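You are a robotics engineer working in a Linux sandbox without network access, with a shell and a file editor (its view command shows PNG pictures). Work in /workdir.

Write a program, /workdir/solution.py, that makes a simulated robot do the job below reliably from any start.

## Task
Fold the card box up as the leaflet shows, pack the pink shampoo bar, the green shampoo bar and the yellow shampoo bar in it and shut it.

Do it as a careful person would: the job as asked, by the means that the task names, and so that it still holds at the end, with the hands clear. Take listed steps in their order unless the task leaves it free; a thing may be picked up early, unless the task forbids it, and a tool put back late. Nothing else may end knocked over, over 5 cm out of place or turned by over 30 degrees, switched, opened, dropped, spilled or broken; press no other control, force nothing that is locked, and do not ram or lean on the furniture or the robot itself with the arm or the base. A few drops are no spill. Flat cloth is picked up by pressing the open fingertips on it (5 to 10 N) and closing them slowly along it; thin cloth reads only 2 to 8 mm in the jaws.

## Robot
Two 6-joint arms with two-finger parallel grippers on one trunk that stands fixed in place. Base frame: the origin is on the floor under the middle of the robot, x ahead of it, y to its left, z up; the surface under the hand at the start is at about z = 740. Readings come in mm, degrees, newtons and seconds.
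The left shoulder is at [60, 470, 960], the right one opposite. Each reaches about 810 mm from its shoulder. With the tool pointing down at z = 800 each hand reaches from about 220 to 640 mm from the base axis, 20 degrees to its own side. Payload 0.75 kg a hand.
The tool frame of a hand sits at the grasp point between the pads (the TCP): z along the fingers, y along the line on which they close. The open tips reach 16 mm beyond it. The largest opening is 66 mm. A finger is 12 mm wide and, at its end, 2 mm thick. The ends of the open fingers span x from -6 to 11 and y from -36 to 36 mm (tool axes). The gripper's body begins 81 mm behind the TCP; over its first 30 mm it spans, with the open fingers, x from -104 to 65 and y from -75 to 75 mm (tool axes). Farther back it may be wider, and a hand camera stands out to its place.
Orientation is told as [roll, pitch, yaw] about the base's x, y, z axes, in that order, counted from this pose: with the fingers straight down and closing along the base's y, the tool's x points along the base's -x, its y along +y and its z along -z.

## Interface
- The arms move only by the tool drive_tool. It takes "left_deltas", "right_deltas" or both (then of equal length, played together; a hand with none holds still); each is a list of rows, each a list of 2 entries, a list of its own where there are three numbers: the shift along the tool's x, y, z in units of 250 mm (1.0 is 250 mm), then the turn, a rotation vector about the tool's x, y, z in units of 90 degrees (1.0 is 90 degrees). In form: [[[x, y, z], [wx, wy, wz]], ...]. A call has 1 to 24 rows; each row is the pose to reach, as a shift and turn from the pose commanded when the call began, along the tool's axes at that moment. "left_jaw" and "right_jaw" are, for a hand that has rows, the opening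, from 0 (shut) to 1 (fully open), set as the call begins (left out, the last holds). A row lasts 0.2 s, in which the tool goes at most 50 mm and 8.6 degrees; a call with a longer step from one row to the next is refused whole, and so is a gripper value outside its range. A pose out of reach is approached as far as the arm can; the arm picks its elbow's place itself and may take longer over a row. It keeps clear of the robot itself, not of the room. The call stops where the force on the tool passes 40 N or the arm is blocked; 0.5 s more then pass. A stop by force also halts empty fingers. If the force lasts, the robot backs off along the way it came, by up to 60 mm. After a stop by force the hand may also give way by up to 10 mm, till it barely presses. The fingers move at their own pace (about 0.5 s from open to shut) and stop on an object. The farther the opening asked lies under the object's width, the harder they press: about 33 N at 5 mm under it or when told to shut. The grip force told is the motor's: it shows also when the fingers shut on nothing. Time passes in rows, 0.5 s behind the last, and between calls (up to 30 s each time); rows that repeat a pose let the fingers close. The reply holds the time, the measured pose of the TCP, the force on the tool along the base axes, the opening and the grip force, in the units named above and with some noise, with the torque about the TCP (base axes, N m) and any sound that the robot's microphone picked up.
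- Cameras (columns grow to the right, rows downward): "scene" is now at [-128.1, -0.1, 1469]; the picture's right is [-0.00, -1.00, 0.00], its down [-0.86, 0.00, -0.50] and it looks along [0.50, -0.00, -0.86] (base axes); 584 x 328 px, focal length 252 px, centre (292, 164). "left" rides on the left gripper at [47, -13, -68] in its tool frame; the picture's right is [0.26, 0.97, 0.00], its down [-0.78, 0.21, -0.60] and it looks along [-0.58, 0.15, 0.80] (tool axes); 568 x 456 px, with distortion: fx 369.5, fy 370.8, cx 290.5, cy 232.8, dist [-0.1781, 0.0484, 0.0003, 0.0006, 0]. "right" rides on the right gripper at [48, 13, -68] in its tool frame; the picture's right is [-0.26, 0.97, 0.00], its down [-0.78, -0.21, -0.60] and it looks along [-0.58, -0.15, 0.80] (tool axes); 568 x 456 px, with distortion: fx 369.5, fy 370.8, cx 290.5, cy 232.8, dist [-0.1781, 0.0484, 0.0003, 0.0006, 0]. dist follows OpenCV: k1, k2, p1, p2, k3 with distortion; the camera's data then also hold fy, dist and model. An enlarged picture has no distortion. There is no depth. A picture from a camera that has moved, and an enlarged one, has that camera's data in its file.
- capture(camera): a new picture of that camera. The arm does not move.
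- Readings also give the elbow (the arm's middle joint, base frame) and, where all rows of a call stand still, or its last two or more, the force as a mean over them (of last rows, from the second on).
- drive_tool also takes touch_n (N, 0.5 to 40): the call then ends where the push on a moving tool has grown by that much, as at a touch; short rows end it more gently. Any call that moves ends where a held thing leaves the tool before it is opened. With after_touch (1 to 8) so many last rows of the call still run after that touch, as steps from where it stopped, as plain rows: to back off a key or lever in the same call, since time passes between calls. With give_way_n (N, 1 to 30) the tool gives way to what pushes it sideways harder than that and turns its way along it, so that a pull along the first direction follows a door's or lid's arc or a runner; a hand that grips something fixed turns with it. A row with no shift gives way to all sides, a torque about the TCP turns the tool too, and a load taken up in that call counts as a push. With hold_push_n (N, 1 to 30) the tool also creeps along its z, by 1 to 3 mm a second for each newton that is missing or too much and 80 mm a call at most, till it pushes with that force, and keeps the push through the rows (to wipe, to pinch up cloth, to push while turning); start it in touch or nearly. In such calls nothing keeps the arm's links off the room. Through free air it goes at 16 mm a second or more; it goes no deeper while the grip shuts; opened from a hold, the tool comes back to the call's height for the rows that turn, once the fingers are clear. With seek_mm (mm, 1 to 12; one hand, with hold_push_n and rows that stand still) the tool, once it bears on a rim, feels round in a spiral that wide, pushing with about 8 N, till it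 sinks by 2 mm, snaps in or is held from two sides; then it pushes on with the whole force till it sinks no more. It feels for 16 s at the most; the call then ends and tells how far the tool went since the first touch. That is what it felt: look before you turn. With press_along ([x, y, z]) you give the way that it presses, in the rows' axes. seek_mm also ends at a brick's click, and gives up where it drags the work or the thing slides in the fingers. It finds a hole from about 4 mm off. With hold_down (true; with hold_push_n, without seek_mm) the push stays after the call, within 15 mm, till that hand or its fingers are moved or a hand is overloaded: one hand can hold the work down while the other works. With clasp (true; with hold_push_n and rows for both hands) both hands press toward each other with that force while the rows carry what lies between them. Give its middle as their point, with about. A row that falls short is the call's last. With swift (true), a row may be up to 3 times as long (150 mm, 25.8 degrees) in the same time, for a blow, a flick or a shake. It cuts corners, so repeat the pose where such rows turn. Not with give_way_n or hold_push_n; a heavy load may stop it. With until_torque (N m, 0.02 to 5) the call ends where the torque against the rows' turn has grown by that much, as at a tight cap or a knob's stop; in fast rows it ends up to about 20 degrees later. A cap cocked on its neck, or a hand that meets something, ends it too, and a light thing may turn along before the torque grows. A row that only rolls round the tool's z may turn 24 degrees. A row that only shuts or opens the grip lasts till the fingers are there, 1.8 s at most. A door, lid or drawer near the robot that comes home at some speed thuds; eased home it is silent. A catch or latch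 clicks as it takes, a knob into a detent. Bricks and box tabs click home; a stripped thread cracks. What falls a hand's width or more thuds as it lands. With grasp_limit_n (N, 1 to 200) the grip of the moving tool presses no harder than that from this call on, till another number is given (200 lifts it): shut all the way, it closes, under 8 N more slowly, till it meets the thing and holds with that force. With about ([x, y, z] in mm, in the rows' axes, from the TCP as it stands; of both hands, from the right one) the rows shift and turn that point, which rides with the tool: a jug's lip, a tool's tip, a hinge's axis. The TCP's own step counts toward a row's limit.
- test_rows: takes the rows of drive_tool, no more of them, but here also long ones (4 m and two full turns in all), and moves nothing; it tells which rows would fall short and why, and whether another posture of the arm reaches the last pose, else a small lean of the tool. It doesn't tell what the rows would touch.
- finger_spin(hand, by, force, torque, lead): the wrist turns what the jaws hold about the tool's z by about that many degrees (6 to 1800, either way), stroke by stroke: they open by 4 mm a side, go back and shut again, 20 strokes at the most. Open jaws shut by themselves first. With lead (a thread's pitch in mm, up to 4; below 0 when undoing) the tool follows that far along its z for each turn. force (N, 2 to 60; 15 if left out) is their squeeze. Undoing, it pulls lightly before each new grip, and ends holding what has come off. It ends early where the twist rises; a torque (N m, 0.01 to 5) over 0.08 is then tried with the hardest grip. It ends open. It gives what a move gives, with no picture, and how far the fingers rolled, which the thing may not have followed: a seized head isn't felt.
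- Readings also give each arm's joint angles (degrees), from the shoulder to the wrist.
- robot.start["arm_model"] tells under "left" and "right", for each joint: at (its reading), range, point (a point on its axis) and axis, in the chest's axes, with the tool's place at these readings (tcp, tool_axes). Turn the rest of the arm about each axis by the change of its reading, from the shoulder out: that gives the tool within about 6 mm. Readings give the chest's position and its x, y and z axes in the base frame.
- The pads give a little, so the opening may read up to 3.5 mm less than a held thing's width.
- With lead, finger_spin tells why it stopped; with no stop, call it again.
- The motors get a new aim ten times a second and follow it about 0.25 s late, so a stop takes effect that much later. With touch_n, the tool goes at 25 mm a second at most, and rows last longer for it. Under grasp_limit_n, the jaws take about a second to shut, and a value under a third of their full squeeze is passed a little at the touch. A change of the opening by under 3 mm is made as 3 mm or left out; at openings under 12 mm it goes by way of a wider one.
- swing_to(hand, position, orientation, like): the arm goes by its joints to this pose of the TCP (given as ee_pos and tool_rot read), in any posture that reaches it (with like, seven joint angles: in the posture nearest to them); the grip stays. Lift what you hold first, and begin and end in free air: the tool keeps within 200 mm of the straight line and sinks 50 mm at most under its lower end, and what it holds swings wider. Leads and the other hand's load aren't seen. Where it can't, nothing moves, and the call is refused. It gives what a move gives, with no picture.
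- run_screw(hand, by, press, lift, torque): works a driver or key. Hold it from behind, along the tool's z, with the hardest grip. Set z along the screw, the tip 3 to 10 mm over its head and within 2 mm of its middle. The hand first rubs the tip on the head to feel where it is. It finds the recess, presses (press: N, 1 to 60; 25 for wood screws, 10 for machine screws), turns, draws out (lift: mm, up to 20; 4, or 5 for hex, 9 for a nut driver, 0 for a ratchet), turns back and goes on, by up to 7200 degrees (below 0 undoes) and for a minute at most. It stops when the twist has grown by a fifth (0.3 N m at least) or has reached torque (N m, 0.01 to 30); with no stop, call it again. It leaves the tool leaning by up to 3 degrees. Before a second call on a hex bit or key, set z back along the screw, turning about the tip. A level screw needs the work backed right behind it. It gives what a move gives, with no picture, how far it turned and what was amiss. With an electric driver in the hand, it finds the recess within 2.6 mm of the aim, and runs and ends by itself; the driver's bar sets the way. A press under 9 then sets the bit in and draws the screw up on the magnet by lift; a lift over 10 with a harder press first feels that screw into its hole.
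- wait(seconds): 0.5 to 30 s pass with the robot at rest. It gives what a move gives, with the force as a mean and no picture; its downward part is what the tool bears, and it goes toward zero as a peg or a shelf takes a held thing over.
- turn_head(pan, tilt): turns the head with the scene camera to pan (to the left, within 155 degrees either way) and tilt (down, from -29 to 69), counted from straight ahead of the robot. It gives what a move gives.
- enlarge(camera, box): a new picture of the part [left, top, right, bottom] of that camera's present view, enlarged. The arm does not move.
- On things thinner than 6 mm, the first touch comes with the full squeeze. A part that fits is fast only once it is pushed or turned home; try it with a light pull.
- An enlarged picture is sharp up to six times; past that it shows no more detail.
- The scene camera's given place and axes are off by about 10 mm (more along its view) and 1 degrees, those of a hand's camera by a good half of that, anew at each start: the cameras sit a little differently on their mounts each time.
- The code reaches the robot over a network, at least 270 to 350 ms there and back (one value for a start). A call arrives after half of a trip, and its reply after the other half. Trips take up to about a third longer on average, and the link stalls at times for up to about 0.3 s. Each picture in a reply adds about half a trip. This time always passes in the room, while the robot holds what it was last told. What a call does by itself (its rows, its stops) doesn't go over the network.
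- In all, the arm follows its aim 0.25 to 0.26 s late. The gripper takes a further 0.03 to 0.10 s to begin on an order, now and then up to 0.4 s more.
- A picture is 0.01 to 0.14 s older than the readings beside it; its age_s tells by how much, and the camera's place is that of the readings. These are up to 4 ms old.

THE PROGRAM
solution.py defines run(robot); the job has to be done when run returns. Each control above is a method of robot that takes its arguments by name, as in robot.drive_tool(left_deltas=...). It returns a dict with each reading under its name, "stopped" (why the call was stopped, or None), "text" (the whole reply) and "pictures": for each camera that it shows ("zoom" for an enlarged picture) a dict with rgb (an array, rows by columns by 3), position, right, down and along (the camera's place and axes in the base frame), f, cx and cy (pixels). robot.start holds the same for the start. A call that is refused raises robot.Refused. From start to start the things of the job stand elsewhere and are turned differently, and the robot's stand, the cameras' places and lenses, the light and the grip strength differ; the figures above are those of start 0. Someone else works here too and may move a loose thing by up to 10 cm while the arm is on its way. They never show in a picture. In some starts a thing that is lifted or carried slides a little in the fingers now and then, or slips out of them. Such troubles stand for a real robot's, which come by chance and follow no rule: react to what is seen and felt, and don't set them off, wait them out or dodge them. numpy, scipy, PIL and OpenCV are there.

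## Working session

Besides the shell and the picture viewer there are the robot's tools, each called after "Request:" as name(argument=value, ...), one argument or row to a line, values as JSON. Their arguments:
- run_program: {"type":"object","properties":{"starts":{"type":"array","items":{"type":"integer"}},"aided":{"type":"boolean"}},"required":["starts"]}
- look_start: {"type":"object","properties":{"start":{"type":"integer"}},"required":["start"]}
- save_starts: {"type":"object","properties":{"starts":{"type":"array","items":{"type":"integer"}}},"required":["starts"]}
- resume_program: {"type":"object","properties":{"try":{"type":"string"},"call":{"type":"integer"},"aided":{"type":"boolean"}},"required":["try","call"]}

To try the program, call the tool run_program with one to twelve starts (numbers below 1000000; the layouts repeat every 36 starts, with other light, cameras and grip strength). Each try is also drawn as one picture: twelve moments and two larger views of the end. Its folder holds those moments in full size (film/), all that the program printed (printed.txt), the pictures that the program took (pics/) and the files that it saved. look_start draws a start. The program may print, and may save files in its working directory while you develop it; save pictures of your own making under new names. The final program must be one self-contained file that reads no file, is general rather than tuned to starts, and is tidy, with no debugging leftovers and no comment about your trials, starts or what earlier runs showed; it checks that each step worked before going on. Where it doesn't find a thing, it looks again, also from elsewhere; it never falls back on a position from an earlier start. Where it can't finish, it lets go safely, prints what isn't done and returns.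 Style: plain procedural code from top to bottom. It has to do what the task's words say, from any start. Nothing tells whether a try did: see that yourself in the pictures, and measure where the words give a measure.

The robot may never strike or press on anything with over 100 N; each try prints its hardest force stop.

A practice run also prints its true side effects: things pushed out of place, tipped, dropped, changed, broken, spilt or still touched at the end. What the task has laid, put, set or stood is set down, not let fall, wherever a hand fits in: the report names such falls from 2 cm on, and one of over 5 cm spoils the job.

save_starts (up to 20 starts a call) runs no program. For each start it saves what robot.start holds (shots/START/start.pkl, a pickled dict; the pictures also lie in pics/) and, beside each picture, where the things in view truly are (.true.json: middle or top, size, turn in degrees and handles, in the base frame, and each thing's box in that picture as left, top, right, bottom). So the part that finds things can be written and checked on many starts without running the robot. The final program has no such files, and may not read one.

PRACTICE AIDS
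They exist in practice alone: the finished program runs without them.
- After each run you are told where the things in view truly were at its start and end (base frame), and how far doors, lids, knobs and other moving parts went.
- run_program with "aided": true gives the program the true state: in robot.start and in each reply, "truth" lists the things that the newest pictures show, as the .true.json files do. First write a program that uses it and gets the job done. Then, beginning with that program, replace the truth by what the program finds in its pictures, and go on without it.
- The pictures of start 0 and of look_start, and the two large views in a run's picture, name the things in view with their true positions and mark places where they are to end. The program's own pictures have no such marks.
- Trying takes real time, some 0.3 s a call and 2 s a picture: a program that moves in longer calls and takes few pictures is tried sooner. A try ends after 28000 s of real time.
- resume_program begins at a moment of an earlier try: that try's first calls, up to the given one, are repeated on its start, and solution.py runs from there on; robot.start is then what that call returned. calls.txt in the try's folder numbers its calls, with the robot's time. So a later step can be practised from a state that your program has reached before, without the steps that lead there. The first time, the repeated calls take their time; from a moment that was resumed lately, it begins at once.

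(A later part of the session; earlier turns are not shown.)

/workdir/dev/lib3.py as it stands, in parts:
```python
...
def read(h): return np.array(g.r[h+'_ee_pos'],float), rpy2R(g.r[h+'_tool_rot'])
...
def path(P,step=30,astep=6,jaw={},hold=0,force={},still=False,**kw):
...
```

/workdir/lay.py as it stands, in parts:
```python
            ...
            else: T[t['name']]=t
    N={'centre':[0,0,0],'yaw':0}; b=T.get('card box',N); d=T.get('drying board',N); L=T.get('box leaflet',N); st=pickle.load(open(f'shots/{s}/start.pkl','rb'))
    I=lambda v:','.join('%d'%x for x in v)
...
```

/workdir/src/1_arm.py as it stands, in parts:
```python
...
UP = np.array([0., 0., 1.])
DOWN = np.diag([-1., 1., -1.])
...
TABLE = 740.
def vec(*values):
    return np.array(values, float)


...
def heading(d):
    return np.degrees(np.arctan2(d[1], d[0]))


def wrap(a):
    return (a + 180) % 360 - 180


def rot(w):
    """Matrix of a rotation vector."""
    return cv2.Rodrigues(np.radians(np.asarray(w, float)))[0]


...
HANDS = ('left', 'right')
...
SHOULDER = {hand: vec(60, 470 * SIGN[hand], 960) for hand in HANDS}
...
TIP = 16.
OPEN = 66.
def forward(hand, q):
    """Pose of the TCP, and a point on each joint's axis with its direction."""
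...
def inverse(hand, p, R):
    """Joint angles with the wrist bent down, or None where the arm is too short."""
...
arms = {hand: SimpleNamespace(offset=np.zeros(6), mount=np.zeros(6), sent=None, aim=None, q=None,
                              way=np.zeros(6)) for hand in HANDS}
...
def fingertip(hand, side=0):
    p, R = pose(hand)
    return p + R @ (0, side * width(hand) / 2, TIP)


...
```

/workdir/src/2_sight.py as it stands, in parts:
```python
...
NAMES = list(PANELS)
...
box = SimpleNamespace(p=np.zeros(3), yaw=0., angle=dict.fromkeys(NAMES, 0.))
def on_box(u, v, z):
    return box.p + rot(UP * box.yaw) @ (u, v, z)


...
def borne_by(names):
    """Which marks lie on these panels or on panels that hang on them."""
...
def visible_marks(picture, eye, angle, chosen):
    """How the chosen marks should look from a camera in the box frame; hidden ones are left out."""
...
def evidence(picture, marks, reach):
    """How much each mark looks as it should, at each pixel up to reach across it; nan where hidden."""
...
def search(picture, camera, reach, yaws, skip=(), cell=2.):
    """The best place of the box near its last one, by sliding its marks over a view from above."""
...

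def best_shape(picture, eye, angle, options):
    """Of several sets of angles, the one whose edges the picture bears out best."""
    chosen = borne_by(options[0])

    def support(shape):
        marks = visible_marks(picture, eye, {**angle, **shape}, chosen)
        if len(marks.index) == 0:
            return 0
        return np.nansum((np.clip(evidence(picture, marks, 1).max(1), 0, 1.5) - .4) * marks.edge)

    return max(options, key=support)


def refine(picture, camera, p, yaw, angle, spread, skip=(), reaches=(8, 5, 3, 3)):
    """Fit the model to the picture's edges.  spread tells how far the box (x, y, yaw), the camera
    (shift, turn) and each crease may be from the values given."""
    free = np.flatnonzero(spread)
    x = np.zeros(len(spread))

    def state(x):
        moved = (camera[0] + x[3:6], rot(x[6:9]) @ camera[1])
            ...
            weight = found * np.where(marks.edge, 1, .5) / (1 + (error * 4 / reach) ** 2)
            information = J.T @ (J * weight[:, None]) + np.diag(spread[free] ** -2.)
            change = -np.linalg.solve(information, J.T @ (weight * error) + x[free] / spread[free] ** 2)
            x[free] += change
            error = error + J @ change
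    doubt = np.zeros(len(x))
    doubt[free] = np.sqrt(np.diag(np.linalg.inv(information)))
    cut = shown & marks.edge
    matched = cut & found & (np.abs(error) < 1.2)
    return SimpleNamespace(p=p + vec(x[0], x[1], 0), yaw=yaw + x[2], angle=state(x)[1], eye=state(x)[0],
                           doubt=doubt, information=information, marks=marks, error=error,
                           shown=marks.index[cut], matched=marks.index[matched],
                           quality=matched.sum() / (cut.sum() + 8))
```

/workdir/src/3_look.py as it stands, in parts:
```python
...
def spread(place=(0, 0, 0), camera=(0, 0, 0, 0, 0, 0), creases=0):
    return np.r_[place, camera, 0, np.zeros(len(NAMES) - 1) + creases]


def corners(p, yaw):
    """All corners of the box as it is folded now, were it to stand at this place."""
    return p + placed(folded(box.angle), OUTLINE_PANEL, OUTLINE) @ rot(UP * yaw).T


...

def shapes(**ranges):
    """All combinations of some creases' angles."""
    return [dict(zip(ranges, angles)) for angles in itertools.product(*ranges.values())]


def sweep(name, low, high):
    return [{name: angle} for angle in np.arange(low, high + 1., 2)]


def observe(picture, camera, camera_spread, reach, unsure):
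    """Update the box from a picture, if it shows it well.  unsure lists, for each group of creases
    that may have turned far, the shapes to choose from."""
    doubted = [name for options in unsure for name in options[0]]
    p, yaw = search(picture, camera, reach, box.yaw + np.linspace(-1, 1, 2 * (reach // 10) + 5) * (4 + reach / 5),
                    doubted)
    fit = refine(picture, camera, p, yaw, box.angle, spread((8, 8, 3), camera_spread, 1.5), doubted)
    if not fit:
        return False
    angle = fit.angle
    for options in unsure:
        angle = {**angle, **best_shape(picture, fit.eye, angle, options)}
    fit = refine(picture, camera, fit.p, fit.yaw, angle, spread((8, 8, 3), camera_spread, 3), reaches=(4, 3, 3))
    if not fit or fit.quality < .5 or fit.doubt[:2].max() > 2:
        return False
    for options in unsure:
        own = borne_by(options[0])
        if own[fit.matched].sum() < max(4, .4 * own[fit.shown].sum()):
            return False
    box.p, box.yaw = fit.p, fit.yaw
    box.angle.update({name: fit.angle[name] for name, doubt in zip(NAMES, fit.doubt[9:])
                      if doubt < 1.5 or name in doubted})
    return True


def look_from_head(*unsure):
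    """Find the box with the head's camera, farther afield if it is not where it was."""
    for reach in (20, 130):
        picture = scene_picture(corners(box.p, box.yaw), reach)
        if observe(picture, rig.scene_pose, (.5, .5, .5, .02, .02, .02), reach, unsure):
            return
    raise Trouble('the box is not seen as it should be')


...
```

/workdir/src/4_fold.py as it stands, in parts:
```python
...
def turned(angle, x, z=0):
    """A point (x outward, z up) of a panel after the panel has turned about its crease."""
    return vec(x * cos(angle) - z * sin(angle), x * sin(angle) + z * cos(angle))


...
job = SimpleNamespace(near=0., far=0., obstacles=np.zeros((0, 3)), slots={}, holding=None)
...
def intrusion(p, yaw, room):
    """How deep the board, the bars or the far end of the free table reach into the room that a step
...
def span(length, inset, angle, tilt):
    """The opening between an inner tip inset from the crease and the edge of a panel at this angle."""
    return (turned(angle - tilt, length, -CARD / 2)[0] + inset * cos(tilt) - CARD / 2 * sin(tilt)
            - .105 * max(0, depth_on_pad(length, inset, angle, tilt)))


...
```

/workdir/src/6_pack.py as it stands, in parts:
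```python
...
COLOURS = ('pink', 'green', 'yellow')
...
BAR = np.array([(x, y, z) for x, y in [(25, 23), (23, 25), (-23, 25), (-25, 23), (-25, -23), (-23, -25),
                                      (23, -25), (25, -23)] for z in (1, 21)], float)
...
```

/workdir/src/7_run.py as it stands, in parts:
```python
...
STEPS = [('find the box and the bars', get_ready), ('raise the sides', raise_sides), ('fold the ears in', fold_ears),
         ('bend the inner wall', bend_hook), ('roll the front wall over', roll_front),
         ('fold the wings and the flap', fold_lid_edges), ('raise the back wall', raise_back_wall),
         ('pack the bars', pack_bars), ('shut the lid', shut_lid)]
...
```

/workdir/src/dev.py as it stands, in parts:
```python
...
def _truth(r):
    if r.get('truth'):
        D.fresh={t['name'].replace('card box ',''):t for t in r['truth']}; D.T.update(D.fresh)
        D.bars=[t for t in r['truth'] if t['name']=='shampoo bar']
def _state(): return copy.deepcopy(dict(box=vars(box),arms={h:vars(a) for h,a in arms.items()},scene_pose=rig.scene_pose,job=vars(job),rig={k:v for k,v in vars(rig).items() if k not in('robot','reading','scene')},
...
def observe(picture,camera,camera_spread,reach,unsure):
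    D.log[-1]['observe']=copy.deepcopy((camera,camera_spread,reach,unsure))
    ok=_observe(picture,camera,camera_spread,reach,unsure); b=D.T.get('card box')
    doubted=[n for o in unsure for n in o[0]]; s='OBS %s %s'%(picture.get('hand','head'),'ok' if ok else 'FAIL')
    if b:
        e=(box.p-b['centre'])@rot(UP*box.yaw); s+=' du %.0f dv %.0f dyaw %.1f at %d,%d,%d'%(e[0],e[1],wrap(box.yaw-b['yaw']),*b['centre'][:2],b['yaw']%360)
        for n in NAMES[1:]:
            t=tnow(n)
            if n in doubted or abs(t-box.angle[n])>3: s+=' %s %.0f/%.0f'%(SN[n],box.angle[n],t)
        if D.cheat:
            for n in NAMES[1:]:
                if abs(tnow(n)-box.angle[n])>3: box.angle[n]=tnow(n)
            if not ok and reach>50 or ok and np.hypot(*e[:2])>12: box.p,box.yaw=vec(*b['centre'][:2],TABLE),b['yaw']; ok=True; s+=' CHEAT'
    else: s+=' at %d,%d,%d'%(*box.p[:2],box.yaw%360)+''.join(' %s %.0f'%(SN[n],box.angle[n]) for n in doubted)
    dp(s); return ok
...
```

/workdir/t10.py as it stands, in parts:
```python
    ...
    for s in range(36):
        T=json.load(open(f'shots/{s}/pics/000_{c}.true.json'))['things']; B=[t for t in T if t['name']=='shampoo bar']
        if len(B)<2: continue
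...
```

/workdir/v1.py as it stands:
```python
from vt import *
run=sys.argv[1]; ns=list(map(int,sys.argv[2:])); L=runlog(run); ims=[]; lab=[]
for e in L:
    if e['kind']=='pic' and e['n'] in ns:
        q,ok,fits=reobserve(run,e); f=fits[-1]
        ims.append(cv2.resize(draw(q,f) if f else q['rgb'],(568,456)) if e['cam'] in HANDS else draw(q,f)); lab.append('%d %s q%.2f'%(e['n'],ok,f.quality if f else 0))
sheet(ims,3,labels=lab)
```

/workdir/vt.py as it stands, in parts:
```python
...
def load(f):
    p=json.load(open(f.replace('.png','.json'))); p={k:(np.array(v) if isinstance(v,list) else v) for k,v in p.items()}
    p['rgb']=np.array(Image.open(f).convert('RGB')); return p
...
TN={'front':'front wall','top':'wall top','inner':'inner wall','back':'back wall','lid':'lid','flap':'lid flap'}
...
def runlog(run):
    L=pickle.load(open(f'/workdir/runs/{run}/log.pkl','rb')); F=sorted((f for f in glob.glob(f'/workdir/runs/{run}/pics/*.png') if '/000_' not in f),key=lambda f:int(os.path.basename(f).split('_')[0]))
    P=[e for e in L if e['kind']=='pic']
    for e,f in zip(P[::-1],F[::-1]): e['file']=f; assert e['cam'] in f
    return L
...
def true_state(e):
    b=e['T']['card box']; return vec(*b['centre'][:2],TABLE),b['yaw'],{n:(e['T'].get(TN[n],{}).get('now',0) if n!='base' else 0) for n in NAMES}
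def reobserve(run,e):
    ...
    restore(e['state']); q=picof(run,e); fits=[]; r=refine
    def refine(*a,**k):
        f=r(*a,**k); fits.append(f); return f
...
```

View /workdir/m.png

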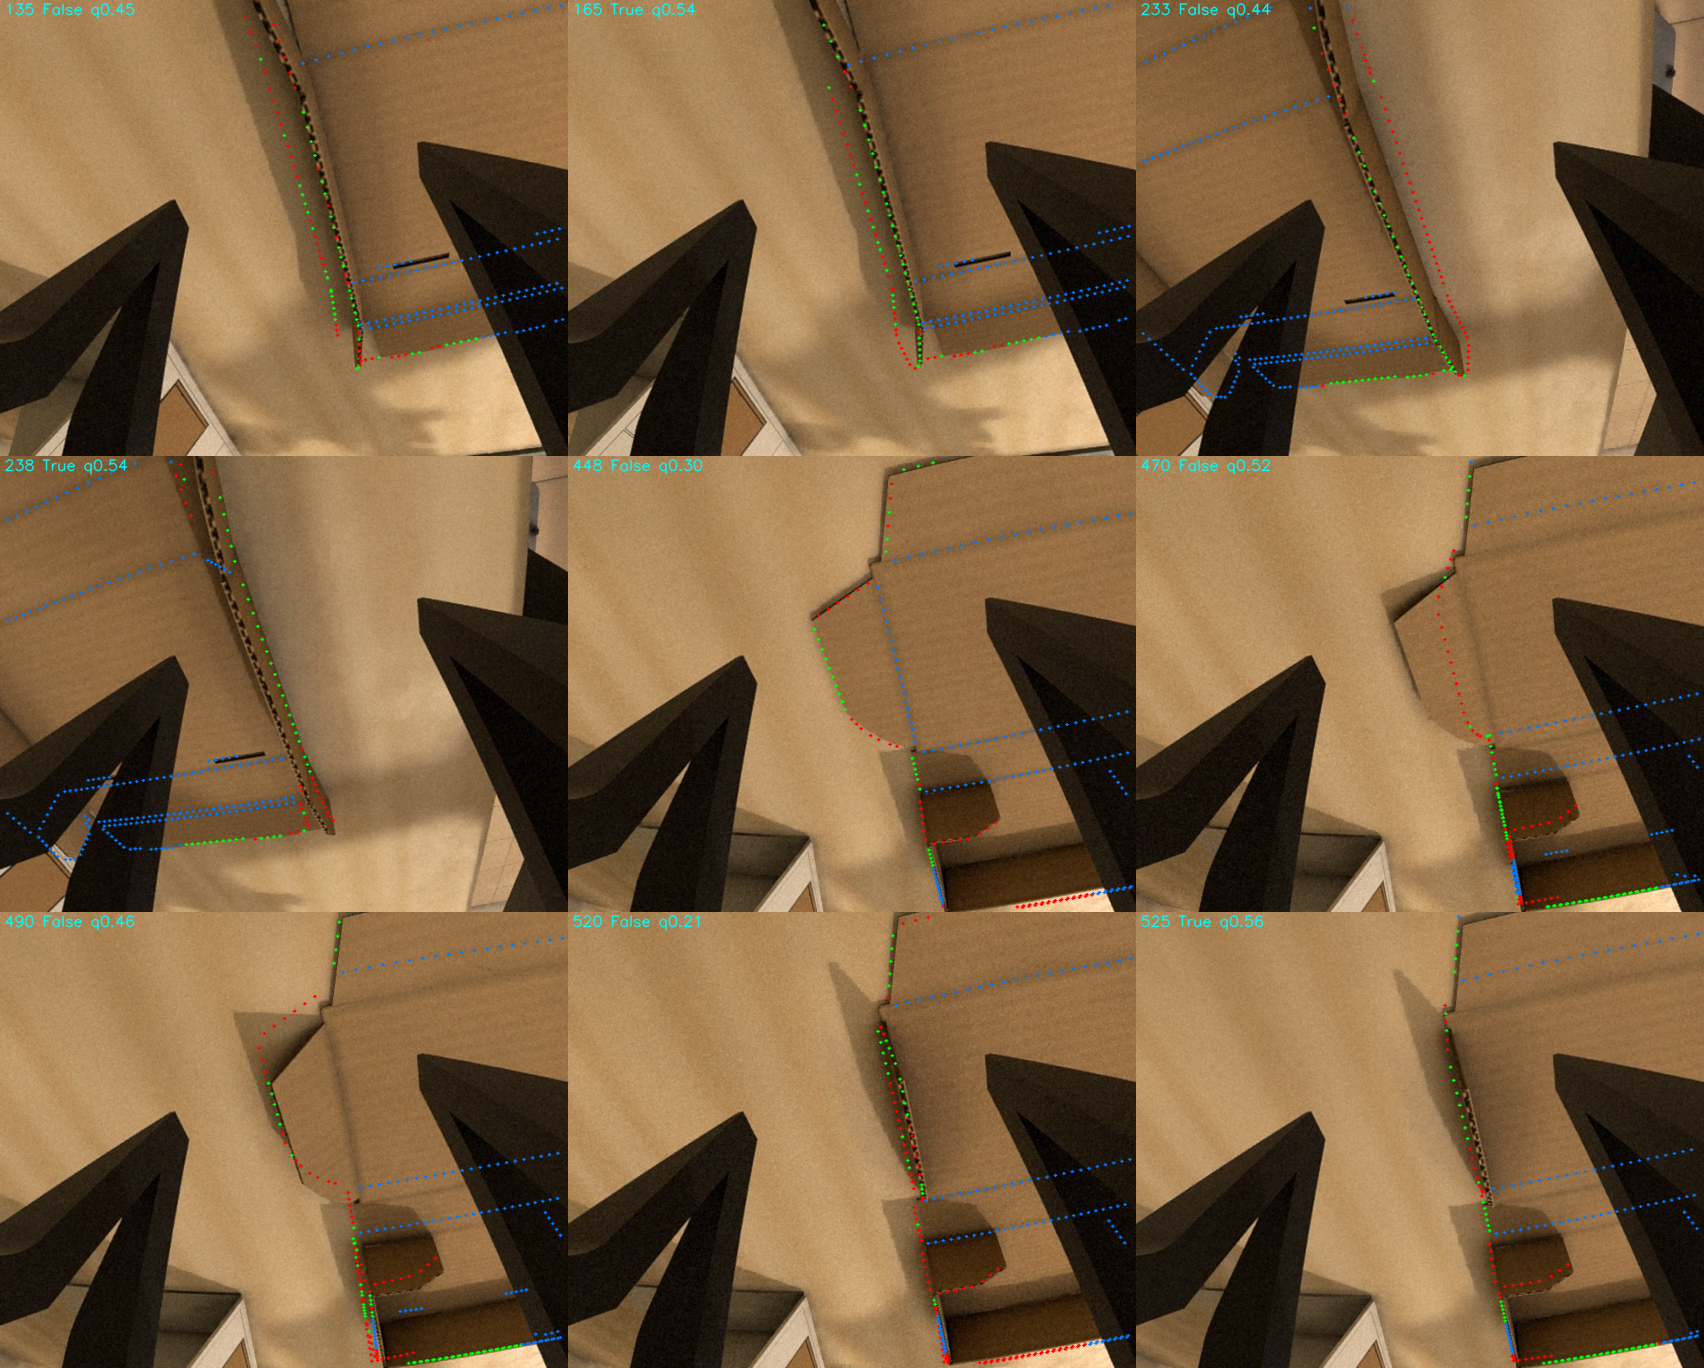

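```bash
cd /workdir && python3 v1.py 082_start8 290 331 473 493 438 650 && python3 -c "
from PIL import Image
im=Image.open('m.png'); print(im.size)"
```

```text
(1752, 656)
```

View /workdir/m.png

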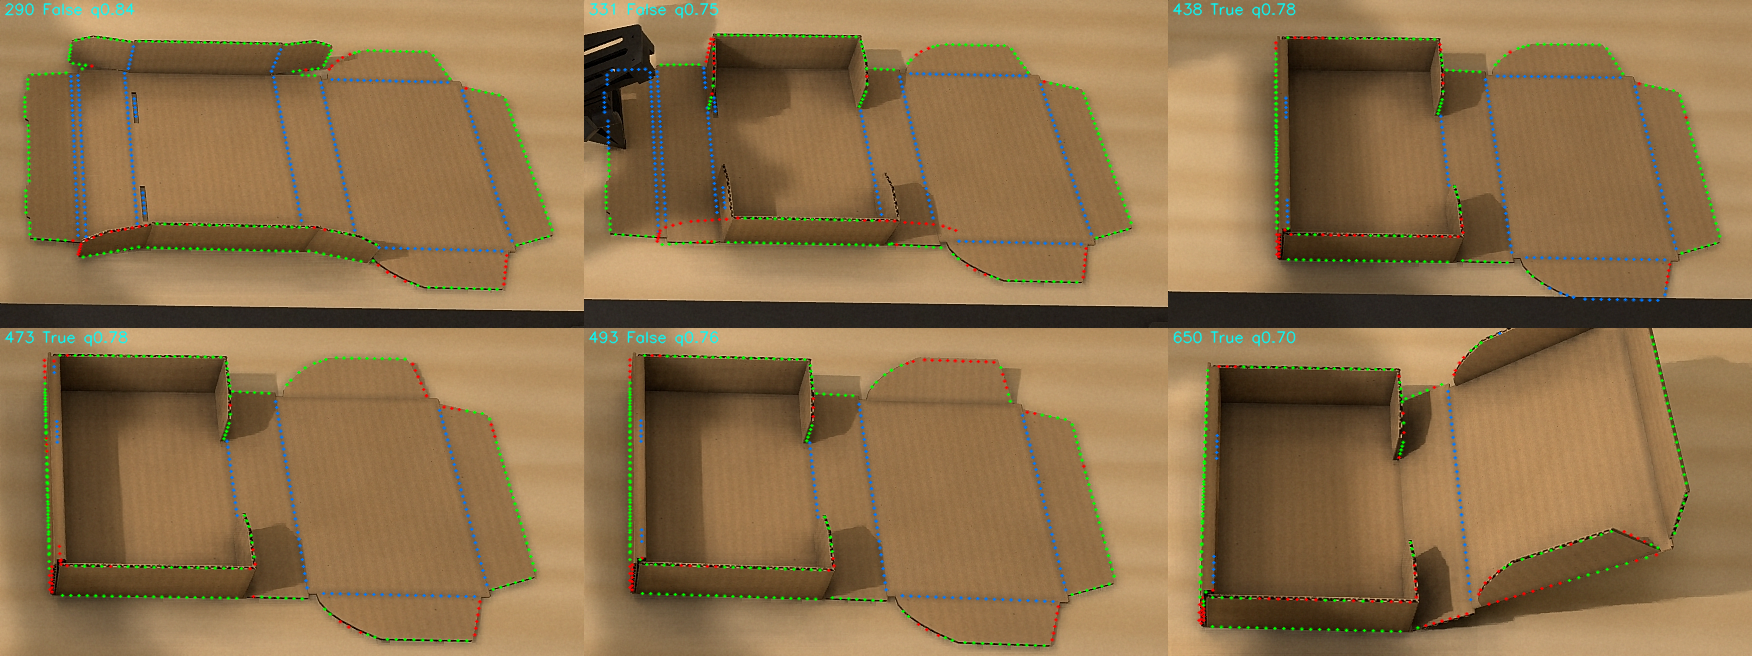

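```bash
cd /workdir && cat > mv.py <<'EOF'
"mv.py RUN n0 n1 [names]: moves with tip place in the true box frame"
from vt import *
SN={'front':'F','top':'T','inner':'I','back':'B','lid':'L','flap':'P'}
for s in (1,-1): SN.update({(k,s):v+'+-'[s<0] for k,v in (('side','s'),('wing','w'),('front ear','f'),('back ear','b'))})
L=pickle.load(open(glob.glob(f'runs/{sys.argv[1]}*')[0]+'/log.pkl','rb')); a,b=map(int,sys.argv[2:4]); want=sys.argv[4:]
for e in L:
    if e['kind']=='move' and a<=e['n']<=b:
        p,R=forward(e['hand'],e['read']+e['offset'])[:2]; B=rot(UP*e['est'][1]); tip=(p+TIP*R[:,2]-e['est'][0])@B; err=(p-e['aim'][0])@B
        s='%d %s %-16s tip %4.0f %4.0f %5.1f err %3.0f %3.0f %4.1f w %4.1f f %2.0f'%(e['n'],e['hand'][0],e['who'].split(':')[0][:11]+':'+e['who'].split(':')[-1],*tip,*err,e['w'],e['f'])
        for n in NAMES[1:]:
            if SN[n] in want: s+=' %s %.0f'%(SN[n],e['now'].get(TN[n],np.nan))
        if 'box' in want and e['box']: s+=' box %.0f %.0f %.0f'%(*((vec(*e['box']['centre'])-e['est'][0])@B)[:2],wrap(e['box']['yaw']-e['est'][1]))+' t%d'%e['box']['tilt']
        if 'bar' in want and e['bars']:
            t=min(e['bars'],key=lambda t:np.linalg.norm(t['centre']-p)); s+=' bar-tip %s tilt %s'%((((t['centre']-p-TIP*R[:,2])@B).round()),t.get('tilt'))
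        print(s)
EOF
python3 mv.py 082 629 650 B L P box; python3 mv.py 082 664 708 bar
```

```text
629 l look_from_h:841  tip   64  -81  92.3 err   1   1 -0.5 w 65.5 f  0 B nan L -0 P 55 box 3 2 1 t0
631 l pin_front:1350   tip   -0  -65 114.1 err  -0  -0  0.8 w  7.9 f  0 B nan L -0 P 55 box 5 -1 1 t0
632 l pin_front:1353   tip   -1  -65  58.7 err  -1  -0  0.4 w  7.9 f  0 B nan L -0 P 55 box 5 -1 1 t0
633 l pin_front:1354   tip   -1  -65  52.7 err  -1   0  1.4 w  6.5 f  0 B nan L 0 P 55 box 4 1 1 t0
634 r raise_back_:1394 tip    0  293  66.9 err  -2  -0 -0.0 w 34.0 f  0 B nan L 0 P 55 box 4 1 1 t0
635 r raise_back_:1395 tip   -2  260  20.7 err  -5   0  1.1 w 34.0 f  0 B nan L -0 P 55 box 4 1 1 t0
636 r raise_back_:1396 tip   -5  261  19.0 err  -7   1 -0.5 w  1.8 f 33 B nan L 0 P 55 box 4 1 1 t0
637 r raise_back_:1399 tip   -5  246  22.3 err  -8   4 -0.6 w  1.8 f 34 B nan L 1 P 103 box 4 1 -0 t0
639 r raise_back_:1400 tip   -4  119 187.5 err  -6   4  1.9 w  1.9 f 33 B nan L 12 P 56 box 6 2 -1 t1
640 r raise_back_:1401 tip   -0  213 130.7 err  -2   2  2.6 w  1.8 f 33 B nan L 3 P 55 box 6 2 -1 t0
641 r raise_back_:1402 tip   -0  211 130.4 err  -3  -0  2.3 w 66.0 f  0 B nan L 0 P 55 box 6 2 -1 t0
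642 r raise_back_:1403 tip   -3  181  96.1 err  -5   1  1.9 w 66.0 f  0 B nan L 1 P 55 box 6 2 -1 t0
643 r raise_back_:1405 tip    0   16 173.5 err  -1  -1  0.1 w 66.0 f  0 B nan L 16 P 55 box 6 2 -1 t1
644 r raise_back_:1406 tip    1  243 112.9 err  -1  -1  0.8 w 66.0 f  0 B nan L 1 P 51 box 5 2 -1 t0
645 r raise_back_:1407 tip    2  268 203.1 err  -1   1  1.7 w 66.0 f  0 B 33 L nan P 51 box 5 2 -1 t0
646 l unpin_front:1364 tip   -2 -147  94.5 err  -2   1 -0.6 w  7.9 f  0 B nan L 2 P 51 box 6 2 -1 t0
647 l raise_back_:1410 tip  -12 -138 212.1 err   1  -1  0.2 w  7.9 f  0 B nan L 2 P 51 box 6 2 -1 t0
648 l raise_back_:1410 tip   36 -531 274.7 err   1   1  0.7 w 66.0 f  0 B 37 L 2 P 51 box 6 2 -1 t0
649 r raise_back_:1410 tip   43  408 273.1 err   2   1 -0.9 w 66.0 f  0 B 37 L 2 P 51 box 6 2 -1 t0
665 l look_from_h:841  tip  142   18  91.3 err   3   2  1.3 w 66.0 f  0 bar-tip [ -86. -432.  -72.] tilt 0
667 l bar_from_ha:1540 tip  141 -408 107.7 err  -0   2 -0.4 w 66.0 f  0 bar-tip [-82.  -7. -89.] tilt 0
669 l move_bar:1551    tip   55 -415  84.5 err  -1   1 -0.5 w 66.0 f  0 bar-tip [  4.  -0. -65.] tilt 0
670 l move_bar:1552    tip   57 -417  12.8 err   1  -1 -2.2 w 66.0 f  0 bar-tip [1. 2. 6.] tilt 0
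671 l move_bar:1553    tip   58 -416  12.4 err   2  -0 -2.6 w 49.4 f 13 bar-tip [1. 0. 7.] tilt 0
672 l move_bar:1561    tip   56 -415  48.3 err  -1   1  1.3 w 49.4 f 12 bar-tip [0. 1. 7.] tilt 1
673 l move_bar:1564    tip   58 -124  47.8 err   2   1  0.8 w 49.4 f 13 bar-tip [1. 1. 8.] tilt 0
674 l move_bar:1565    tip   57 -122  65.5 err   1   3  1.5 w 49.4 f 13 bar-tip [1. 0. 8.] tilt 0
675 l move_bar:1566    tip   59    2  65.1 err   3   2  1.1 w 49.4 f 13 bar-tip [ 2. -0.  6.] tilt 3
676 l move_bar:1568    tip   58    3  39.5 err   2   3  1.5 w 49.4 f 12 bar-tip [3. 0. 7.] tilt 3
677 l move_bar:1569    tip   58    0   9.0 err   2   0 -1.0 w 49.4 f 13 bar-tip [3. 1. 6.] tilt 3
678 l move_bar:1573    tip   60   -1   6.7 err   4  -1 -3.3 w 60.4 f  0 bar-tip [1. 2. 7.] tilt 0
679 l move_bar:1574    tip   61   -1 106.6 err   1   0 -0.2 w 60.4 f  0 bar-tip [  0.   2. -93.] tilt 0
680 l locate_bar:1528  tip   58    9 251.9 err   2   1  1.8 w 60.4 f  0 bar-tip [   3.   -8. -238.] tilt 0
682 l locate_bar:1528  tip   50 -531 274.8 err  -1   1  0.8 w 66.0 f  0 bar-tip [ -78.  142. -256.] tilt 0
683 r locate_bar:1528  tip   31  410 277.5 err   0   2  3.5 w 66.0 f  0 bar-tip [  30. -409. -264.] tilt 0
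686 l locate_bar:1528  tip   48 -531 274.2 err  -0   1  0.2 w 66.0 f  0 bar-tip [ -78.  142. -255.] tilt 0
687 r locate_bar:1528  tip   29  410 277.6 err   0   2  3.6 w 66.0 f  0 bar-tip [  29. -409. -264.] tilt 0
691 l look_from_h:841  tip   85   19  92.0 err   3   3  2.0 w 66.0 f  0 bar-tip [-26. -18. -78.] tilt 0
693 l bar_from_ha:1540 tip   63 -407  94.8 err  -1   1 -0.3 w 66.0 f  0 bar-tip [-93.  20. -76.] tilt 0
695 l move_bar:1551    tip  -34 -388  83.7 err   1   1 -1.3 w 66.0 f  0 bar-tip [  3.  -0. -65.] tilt 0
696 l move_bar:1552    tip  -34 -389  12.1 err  -0  -1 -2.9 w 66.0 f  0 bar-tip [ 31. -14.   7.] tilt 0
697 l move_bar:1553    tip  -32 -390  11.0 err   2  -2 -4.0 w 49.4 f 13 bar-tip [ 30. -12.   8.] tilt 0
698 l move_bar:1561    tip  -36 -389  47.1 err  -1  -1  0.1 w 49.4 f 13 bar-tip [ 30. -12.   8.] tilt 1
699 l move_bar:1564    tip    1 -124  47.0 err   1   1 -0.1 w 49.4 f 13 bar-tip [34.  1.  9.] tilt 1
700 l move_bar:1565    tip    1 -123  63.6 err   1   2 -0.5 w 49.4 f 12 bar-tip [34.  1.  9.] tilt 1
701 l move_bar:1566    tip    0    2  65.5 err   0   2  1.5 w 49.4 f 13 bar-tip [34.  1.  9.] tilt 0
702 l move_bar:1568    tip    1    2  39.3 err   1   2  1.3 w 49.4 f 12 bar-tip [35.  1. 10.] tilt 1
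703 l move_bar:1569    tip   -1    2  13.4 err  -1   2  3.3 w 49.5 f 13 bar-tip [28.  1. 21.] tilt 30
704 l move_bar:1573    tip    0    1   8.8 err   0   1 -1.2 w 60.4 f  0 bar-tip [22.  0. 17.] tilt 34
705 l move_bar:1574    tip    3    1 108.6 err   2   0 -0.2 w 60.4 f  0 bar-tip [ 20.   0. -83.] tilt 34
706 l locate_bar:1528  tip   -0   11 265.6 err   4   2  7.0 w 60.4 f  0 bar-tip [  22.  -10. -240.] tilt 34
708 l locate_bar:1528  tip   46 -532 276.8 err  -1  -0  2.8 w 66.0 f  0 bar-tip [-163.  170. -258.] tilt 0
```

```bash
cd /workdir
python3 - <<'EOF'
import re
s=open('/workdir/src/2_sight.py').read()
old=s[s.index('def best_shape'):s.index('def refine')]
new='''def best_shape(picture, eye, angle, options):
    """Of several sets of angles, the one whose edges the picture bears out best.  Edges that belong
    to the rest of the box count for nothing."""
    chosen = borne_by(options[0])
    rest = visible_marks(picture, eye, angle, ~chosen)
    taken = np.zeros(picture['rgb'].shape[:2], np.uint8)
    strokes = rest.pixel[rest.edge, None] + rest.step[rest.edge, None] * vec(-3, 3)[:, None]
    cv2.polylines(taken, list(np.int32(strokes.round())), False, 1, 4)

    def support(shape):
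        marks = visible_marks(picture, eye, {**angle, **shape}, chosen)
        if len(marks.index) == 0:
            return 0
        own = marks.edge & (taken[tuple(np.int32(marks.pixel.round()).T[::-1])] == 0)
        return np.nansum((np.clip(evidence(picture, marks, 1).max(1), 0, 1.5) - .4) * own)

    return max(options, key=support)


'''
s=s.replace(old,new).replace('(np.abs(error) < 1.2)','(np.abs(error) < 1.5)')
open('/workdir/src/2_sight.py','w').write(s)
s=open('/workdir/src/3_look.py').read()
old=s[s.index('def shapes'):s.index('def sweep')]
s=s.replace(old,'')
old=s[s.index('def observe'):s.index('def look_from_head')]
new='''def observe(picture, camera, camera_spread, reach, unsure):
    """Update the box from a picture, if it shows it well.  unsure lists, for each group of creases
    that may have turned far, the shapes to choose from."""
    doubted = [name for options in unsure for name in options[0]]
    loose = np.array([name in doubted or abs(box.angle[name]) > 5 for name in NAMES[1:]])
    p, yaw = search(picture, camera, reach, box.yaw + np.linspace(-1, 1, 2 * (reach // 10) + 5) * (4 + reach / 5),
                    doubted)
    fit = refine(picture, camera, p, yaw, box.angle, spread((8, 8, 3), camera_spread, 1.5 * loose), doubted)
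    if not fit:
        return False
    angle = fit.angle
    for options in unsure:
        angle = {**angle, **best_shape(picture, fit.eye, angle, options)}
    fit = refine(picture, camera, fit.p, fit.yaw, angle, spread((8, 8, 3), camera_spread, 3 * loose), (), (4, 3, 3))
    if not fit or fit.quality < .5 or fit.doubt[:2].max() > 2:
        return False
    for options in unsure:
        own = borne_by(options[0])
        if own[fit.matched].sum() < max(4, .3 * own[fit.shown].sum()):
            return False
    box.p, box.yaw = fit.p, fit.yaw
    box.angle.update({name: fit.angle[name] for name, doubt in zip(NAMES, fit.doubt[9:])
                      if doubt < 1.5 or name in doubted})
    return True


'''
s=s.replace(old,new)
open('/workdir/src/3_look.py','w').write(s)
EOF
cat > v2.py <<'EOF'
"v2.py RUN.. : repeat all observations against truth; prints only the bad ones (-a: all)"
from vt import *
SN={'front':'F','top':'T','inner':'I','back':'B','lid':'L','flap':'P'}
for s in (1,-1): SN.update({(k,s):v+'+-'[s<0] for k,v in (('side','s'),('wing','w'),('front ear','f'),('back ear','b'))})
A=[a for a in sys.argv[1:] if a[0]!='-']
for run in sorted(os.path.basename(r) for a in A for r in glob.glob(f'runs/{a}*')):
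    L=runlog(run); E={}; bad=0; t0=time.time(); out=[]
    for e in L:
        if e['kind']!='pic' or 'observe' not in e or ('-h' in sys.argv and e['cam']!='zoom') or ('-c' in sys.argv and e['cam']=='zoom'): continue
        p,yaw,ang=true_state(e); fresh={n for n in NAMES[1:] if TN[n] in e['fresh']}
        for n in NAMES[1:]:
            if abs(ang[n])<1 and abs(e['state']['box']['angle'][n])<8: e['state']['box']['angle'][n]=0
        q,ok,fits=reobserve(run,e); f=fits[-1]; doubted=[n for o in e['observe'][3] for n in o[0]]
        if not f: out.append((e['n'],e['cam'],None,'no fit')); continue
        d=np.r_[(f.p-p)[:2],wrap(f.yaw-yaw)]
        if ok: E.setdefault(e['cam'],[]).append(d)
        da={n:f.angle[n]-ang[n] for n in fresh if n in doubted or abs(f.angle[n]-ang[n])>5}
        out.append((e['n'],e['cam'],d,'%s q%.2f '%('ok' if ok else 'FAIL',f.quality)+' '.join('%s %.0f/%.0f'%(SN[n],f.angle[n],ang[n]) for n in da),not ok or any(abs(x)>4 for x in da.values())))
    M={c:np.median(v,0) for c,v in E.items()}
    print(run,'%.1fs each'%((time.time()-t0)/max(1,len(out))),' '.join('%s n%d %s sd%s'%(c,len(v),M[c],np.std(v,0)) for c,v in E.items()))
    for o in out:
        if o[2] is None or o[4] or np.abs(o[2]-M.get(o[1],0)).max()>3.5 or '-a' in sys.argv: print('  ',*o[:4])
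EOF
python3 v2.py 082 -h
```

```text
082_start8 0.3s each zoom n30 [ 3.2  1.5 -0.8] sd[0.8 0.9 0.3]
   291 zoom [ 4.   2.9 -0.4] ok q0.88 b+ -10/-12 b- -11/-10 f+ 81/-12
   332 zoom [ 2.8  2.8 -0.9] FAIL q0.80 b+ 89/90 b- 89/91 f- 87/86 f+ 89/89
   473 zoom [ 3.7  0.5 -1. ] ok q0.86 w- 17/12
   478 zoom [ 3.7  0.5 -1. ] ok q0.87 w- 17/12
   494 zoom [ 3.4  2.9 -1.1] ok q0.77 w- 45/36
   500 zoom [ 3.1  3.2 -1.1] ok q0.78 w- 32/36
   663 zoom [ 4.3  0.9 -0.2] ok q0.71 w- 100/93
```

```bash
cd /workdir && cat > mock.py <<'EOF'
"kinematic dry run of the whole job on the 36 layouts"
import vt
from vt import *
G=vt.__dict__; S=SimpleNamespace()
def things(s):
    T={}; B=[]
    for c in ('scene','left','right'):
        for t in json.load(open(f'shots/{s}/pics/000_{c}.true.json'))['things']:
            if t['name']=='shampoo bar':
                if not any(np.allclose(t['centre'],b['centre'],atol=2) for b in B): B.append(t)
            else: T[t['name']]=t
    return T,B
def call(control,**a):
    for h in HANDS:
        if h+'_jaw' in a: S.w[h]=a[h+'_jaw']*OPEN
        if h+'_deltas' in a: S.t+=.2*len(a[h+'_deltas'])
    S.t+=.9; return {'stopped':None}
_plan=plan_rows
def plan_rows(hand,*a):
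    rows=_plan(hand,*a); q0=arms[hand].q
    for _,(p,R),q,_ in rows:
        body=p+np.array([(0,75,-96),(0,-75,-96),(65,0,-81),(-65,0,-81)])@R.T
        if not np.all((body[:,0]>180)|(body[:,2]>850)): S.warn.add('plate@'+S.step)
        if np.abs(q-q0).max()>35: S.warn.add('jump%d@'%np.abs(q-q0).argmax()+S.step)
        q0=q
        hull=p+np.array([(x,y,z) for x in(-104,65) for y in(-75,75) for z in(-81,-111)]+[(0,0,16)])@R.T
        d=(hull-S.leaf[0])@S.leaf[1]
        if ((np.abs(d[:,0])<150)&(d[:,1]>(hull[:,2]-740)*.65)&(hull[:,2]<740+190)).any(): S.warn.add('leaflet@'+S.step)
    return rows
def width(h): return S.w[h] if S.w[h]>0 else S.hold
def observe(*a):
    for names,o in box.unsure.items():
        n=names[0]
        if n=='front': box.angle.update(o[-1])
        elif n=='back': box.angle.update(o[-2] if 'flap' in names else dict(back=37,lid=0))
        elif n=='top': box.angle[n]=68 if o[-1][n]>60 else 14
        elif n=='flap': box.angle[n]=55
        elif n[0] in('side','wing'): a=box.angle[n]; box.angle[n]=18 if a<6 else 42 if a<30 else 88
    box.unsure={}; return True
_stroke=stroke
def stroke(c,length,angle,top,curl):
    S.hold=span(length,56-length if angle<6 else min(31,62-turned(angle,length,-1.5)[0]),angle,1); _stroke(c,length,angle,top,curl); S.hold=2
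def find_bar(p,c,colour,foot=None):
    return SimpleNamespace(p=fingertip('left')-HOLD*UP,yaw=0) if foot else S.bars[colour]
_place=place_bar; _take=take_bar
def take_bar(*a): S.hold=50; return _take(*a)
def place_bar(colour,u,lean): _place(colour,u,lean); S.bars[colour].p=on_box(u,0,3); S.hold=2; S.out.append('l%d'%lean)
_choose=choose_place
def choose_place(wish,poses,room,yaws):
    v,pl=_choose(wish,poses,room,yaws)
    if pl and len(yaws)>1:
        i=intrusion(*pl,room); S.out.append(('.' if pl[0] is box.p else '%d,%d,%d'%(*pl[0][:2],pl[1]-180))+('!%d'%i if i>1 else ''))
    return v,pl
_drag=drag
def drag(p): S.out.append('drag %d,%d'%tuple(p[:2])); _drag(p)
G.update(call=call,plan_rows=plan_rows,width=width,observe=observe,stroke=stroke,find_bar=find_bar,place_bar=place_bar,take_bar=take_bar,choose_place=choose_place,drag=drag,
  read_joints=lambda h:arms[h].q,scene_picture=lambda *a:None,look_now=lambda h:(None,None))
for s in (map(int,sys.argv[1:]) if sys.argv[1:] else range(36)):
    T,B=things(s); b=T['card box']; S.w=dict(left=66,right=66); S.hold=2; S.t=0; S.warn=set(); S.out=[]; S.step=''
    box.p,box.yaw,box.angle,box.unsure=vec(*b['centre'][:2],TABLE),b['yaw']%360,dict.fromkeys(NAMES,0.),{}
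    for h in HANDS:
        a=arms[h]; a.aim=a.sent=(SHOULDER[h]+(250,0,70),DOWN); a.q=inverse(h,*a.aim)
    S.bars={c:SimpleNamespace(p=vec(*t['centre'][:2],748),yaw=t['yaw']) for c,t in zip(COLOURS,B)}
    d=T['drying board']; y,x=np.mgrid[-d['size'][1]/2:d['size'][1]/2+1:6,-d['size'][0]/2:d['size'][0]/2+1:6]
    job.obstacles=np.vstack([np.c_[x.ravel(),y.ravel(),0*x.ravel()]@rot(UP*d['yaw']).T+(*d['centre'][:2],748)]+[k.p+BAR[1::2]@rot(UP*k.yaw).T+8*UP for k in S.bars.values()]); job.slots={}
    x=corners(box.p,box.yaw)[:,0]; job.near,job.far=x.min(),max(512,x.max()+12)
    lf=T.get('box leaflet'); S.leaf=(vec(lf['centre'][0]-60,lf['centre'][1],0) if lf else vec(9e3,0,0),np.array([[0,1,0],[1,0,0],[0,0,1.]]))
    start='%d,%d,%d near %d far %d'%(*box.p[:2],box.yaw-180,job.near,job.far)
    try:
        for k,(what,step) in list(enumerate(STEPS))[1:]:
            S.step=str(k); S.out.append('|'); step()
        r='OK'
    except Trouble as e:
        import traceback; r='FAIL %s %s'%(e,[f.name for f in traceback.extract_tb(e.__traceback__)[1:]])
    print(s,start,' '.join(S.out),r,*sorted(S.warn),flush=True)
EOF
time (python3 mock.py $(seq 0 17) > /tmp/m1.txt 2>&1 & python3 mock.py $(seq 18 35) > /tmp/m2.txt 2>&1; wait); cat /tmp/m1.txt /tmp/m2.txt | cut -c1-330
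```

```text
0 381,-84,2 near 237 far 536 | drag 340,-200 420,-220,-10!1 | 370,-220,0 | . | 350,-100,0 | 380,-130,0 410,-130,0 . | 340,-60,0 | l0 l8 l24 | OK jump5@5
1 337,-182,-3 near 192 far 512 | 420,-220,-10!26 | 370,-220,0 | . | 350,-100,0 | 380,-130,0 410,-130,0 . | 340,-60,0 | l0 l8 l24 | OK jump5@5
2 352,-143,5 near 203 far 512 | drag 340,-200 420,-220,-10!26 | 370,-220,0 | . | 350,-100,0 | 380,-130,0 410,-130,0 . | 340,-60,0 | l0 l8 l24 | OK jump5@5
Traceback (most recent call last):
  File "/workdir/mock.py", line 64, in <module>
    d=T['drying board']; y,x=np.mgrid[-d['size'][1]/2:d['size'][1]/2+1:6,-d['size'][0]/2:d['size'][0]/2+1:6]
      ~^^^^^^^^^^^^^^^^
KeyError: 'drying board'
Traceback (most recent call last):
  File "/workdir/mock.py", line 64, in <module>
    d=T['drying board']; y,x=np.mgrid[-d['size'][1]/2:d['size'][1]/2+1:6,-d['size'][0]/2:d['size'][0]/2+1:6]
      ~^^^^^^^^^^^^^^^^
KeyError: 'drying board'
real	0m34.825s
user	0m35.053s
sys	0m0.179s
```

```bash
cd /workdir && python3 - <<'EOF'
s=open('mock.py').read()
s=s.replace("d=T['drying board'];","P=np.array([t['centre'] for t in B]); d=T.get('drying board') or dict(centre=P.mean(0),yaw=heading(P[0]-P[2])+90,size=things(0)[0]['drying board']['size']);")
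open('mock.py','w').write(s)
EOF
python3 -c "
import json
for s in (0,3,18):
    print(s,[(t['name'],t['centre'],t['size'],t['yaw']) for t in json.load(open(f'/workdir/shots/{s}/pics/000_scene.true.json'))['things'] if 'card box' not in t['name']])"
time (python3 mock.py $(seq 0 17) > /tmp/m1.txt 2>&1 & python3 mock.py $(seq 18 35) > /tmp/m2.txt 2>&1; wait); cat /tmp/m1.txt /tmp/m2.txt | sed 's/380,-130,0 410,-130,0 \./W/; s/| 370,-220,0 | \. | 350,-100,0 |/|std|/' | cut -c1-300
```

```text
0 [('shampoo bar', [580.0, 182.0, 759.0], [50.0, 50.0, 22.0], 71.0), ('shampoo bar', [499.0, 220.0, 759.0], [50.0, 50.0, 22.0], 57.0), ('shampoo bar', [417.0, 258.0, 759.0], [50.0, 50.0, 22.0], 68.0), ('drying board', [499.0, 220.0, 744.0], [110.0, 280.0, 8.0], 65.0)]
3 [('shampoo bar', [390.0, 241.0, 759.0], [50.0, 50.0, 22.0], -105.0), ('shampoo bar', [474.0, 209.0, 759.0], [50.0, 50.0, 22.0], -119.0), ('shampoo bar', [558.0, 176.0, 759.0], [50.0, 50.0, 22.0], -108.0)]
18 [('shampoo bar', [574.0, 184.0, 759.0], [50.0, 50.0, 22.0], 64.0), ('shampoo bar', [497.0, 231.0, 759.0], [50.0, 50.0, 22.0], 50.0), ('shampoo bar', [421.0, 279.0, 759.0], [50.0, 50.0, 22.0], 61.0)]
0 381,-84,2 near 237 far 536 | drag 340,-200 420,-220,-10!1 |std| W | 340,-60,0 | l0 l8 l24 | OK jump5@5
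1 337,-182,-3 near 192 far 512 | 420,-220,-10!26 |std| W | 340,-60,0 | l0 l8 l24 | OK jump5@5
2 352,-143,5 near 203 far 512 | drag 340,-200 420,-220,-10!26 |std| W | 340,-60,0 | l0 l8 l24 | OK jump5@5
3 372,-110,-26 near 156 far 556 | drag 340,-200 420,-220,0 |std| W | 340,-60,0 | l0 l8 l24 | OK jump5@5
4 409,-84,22 near 239 far 625 | drag 340,-200 420,-220,0 |std| W | 340,-60,0 | l0 l8 l24 | OK jump5@1 jump5@5
5 345,-258,33 near 167 far 589 | drag 340,-200 420,-220,0 | 370,-220,0 | . | 310,-120,0 | W | 340,-60,0 | l0 l8 l24 | OK jump5@1 jump5@5
6 305,-66,-34 near 70 far 512 | drag 330,-200 420,-220,-10!26 |std| W | 340,-60,0 | l0 l8 l24 | OK jump5@5
7 339,-206,-20 near 140 far 518 | 420,-220,-10!19 |std| W | 340,-60,0 | l0 l8 l24 | OK jump5@5
8 400,9,-8 near 241 far 565 | drag 340,-200 420,-220,0 |std| W | 340,-60,0 | l0 l8 l24 | OK jump5@5
9 318,-173,-4 near 171 far 512 | drag 340,-200 420,-220,-10!26 |std| W | 340,-60,0 | l0 l8 l24 | OK jump5@5
10 337,-142,12 near 178 far 521 | drag 340,-200 420,-220,-10!16 |std| W | 340,-60,0 | l0 l8 l24 | OK jump5@5
11 411,-40,19 near 244 far 618 | drag 340,-200 420,-220,0 |std| W | 340,-60,0 | l0 l8 l24 | OK jump5@5
12 361,-182,156 near 189 far 583 | drag 340,-200 370,-220,0 | . | . | 350,-100,0 | W | 340,-60,0 | l0 l8 l24 | OK jump5@5
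13 353,-141,-30 near 127 far 539 | drag 340,-200 420,-220,-10 |std| W | 340,-60,0 | l0 l8 l24 | OK jump5@5
14 378,-183,-13 near 201 far 550 | drag 340,-200 420,-220,0 |std| W | 340,-60,0 | l0 l8 l24 | OK jump5@5
15 452,-86,30 near 277 far 689 | drag 340,-200 430,-220,0 |std| 380,-130,0 380,-130,10 380,-130,0 | 350,-60,0 | l0 l8 l28 | OK jump5@1 jump5@5
16 399,-133,-12 near 226 far 569 | drag 340,-200 420,-220,0 |std| W | 340,-60,0 | l0 l8 l24 | OK jump5@5
17 323,-81,-170 near 157 far 512 | drag 340,-200 370,-220,0 FAIL there is no way to move the box ['raise_sides', 'bring', 'carry', 'carry']
18 357,-114,-14 near 177 far 530 | drag 340,-200 420,-220,-10!7 |std| W | 340,-60,0 | l0 l8 l24 | OK jump5@5
19 419,-299,-2 near 275 far 574 | drag 340,-250 430,-250,0 | 350,-250,0 | 340,-250,0 | 280,-130,-10!29 | 380,-160,0 420,-160,0 . | 340,-70,0!71 | l0 l12 l32 | OK jump5@5
20 332,-37,39 near 152 far 587 | drag 340,-200 420,-220,0 |std| W | 340,-60,0 | l0 l8 l24 | OK jump5@1 jump5@5
21 367,-77,-27 near 148 far 551 | drag 340,-200 420,-220,0 |std| W | 340,-60,0 | l0 l8 l24 | OK jump5@5
22 275,-122,-3 near 130 far 512 | drag 340,-200 420,-220,-10!26 |std| W | 340,-60,0 | l0 l8 l24 | OK jump5@5
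23 339,-200,-22 near 134 far 520 | 420,-220,-10!17 |std| W | 340,-60,0 | l0 l8 l24 | OK jump5@5
24 344,-198,1 near 201 far 512 | 420,-220,-10!26 |std| W | 340,-60,0 | l0 l8 l24 | OK jump5@5
25 290,-9,-16 near 103 far 512 | drag 340,-200 420,-220,-10!26 |std| W | 340,-60,0 | l0 l8 l24 | OK jump5@5
26 374,-177,160 near 206 far 584 | drag 340,-200 370,-220,0 | . | . | 350,-100,0 | W | 340,-60,0 | l0 l8 l24 | OK jump5@5
27 398,-26,8 near 244 far 568 | drag 340,-200 420,-220,0 |std| W | 340,-60,0 | l0 l8 l24 | OK jump5@5
28 438,-121,1 near 295 far 592 | drag 340,-200 450,-220,0 |std| 380,-130,0 400,-130,10 380,-130,0 | 360,-60,0 | l0 l12 l32 | OK jump5@5
29 387,-220,14 near 225 far 578 | drag 340,-200 420,-220,0 | 370,-220,0 | . | 330,-110,0 | W | 340,-70,0 | l0 l12 l32 | OK jump5@5
30 292,-107,-35 near 55 far 512 | drag 330,-200 420,-220,-10!26 |std| W | 340,-60,0 | l0 l8 l24 | OK jump5@5
31 314,-134,2 near 170 far 512 | drag 340,-200 420,-220,-10!26 |std| W | 340,-60,0 | l0 l12 FAIL the left hand does not reach [657. 119. 842.] ['pack_bars', 'take_bar', 'take_bar', 'travel'] jump5@5
32 301,-228,-1 near 158 far 512 | drag 340,-200 420,-220,-10!26 | 370,-220,0 | . | 330,-100,0 | W | 340,-60,0 | l0 l8 l24 | OK jump3@1 jump5@5
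33 424,-173,-22 near 219 far 605 | drag 340,-200 420,-220,0 |std| W | 340,-60,0 | l0 l8 l32 | OK jump5@5
34 406,-108,21 near 237 far 619 | drag 340,-200 420,-220,0 |std| W | 340,-60,0 | l0 l8 l24 | OK jump5@5
35 316,-56,-20 near 117 far 512 | drag 340,-200 420,-220,-10!26 |std| W | 340,-60,0 | l0 l8 l24 | OK jump5@5
real	3m16.653s
user	6m21.965s
sys	0m0.148s
```

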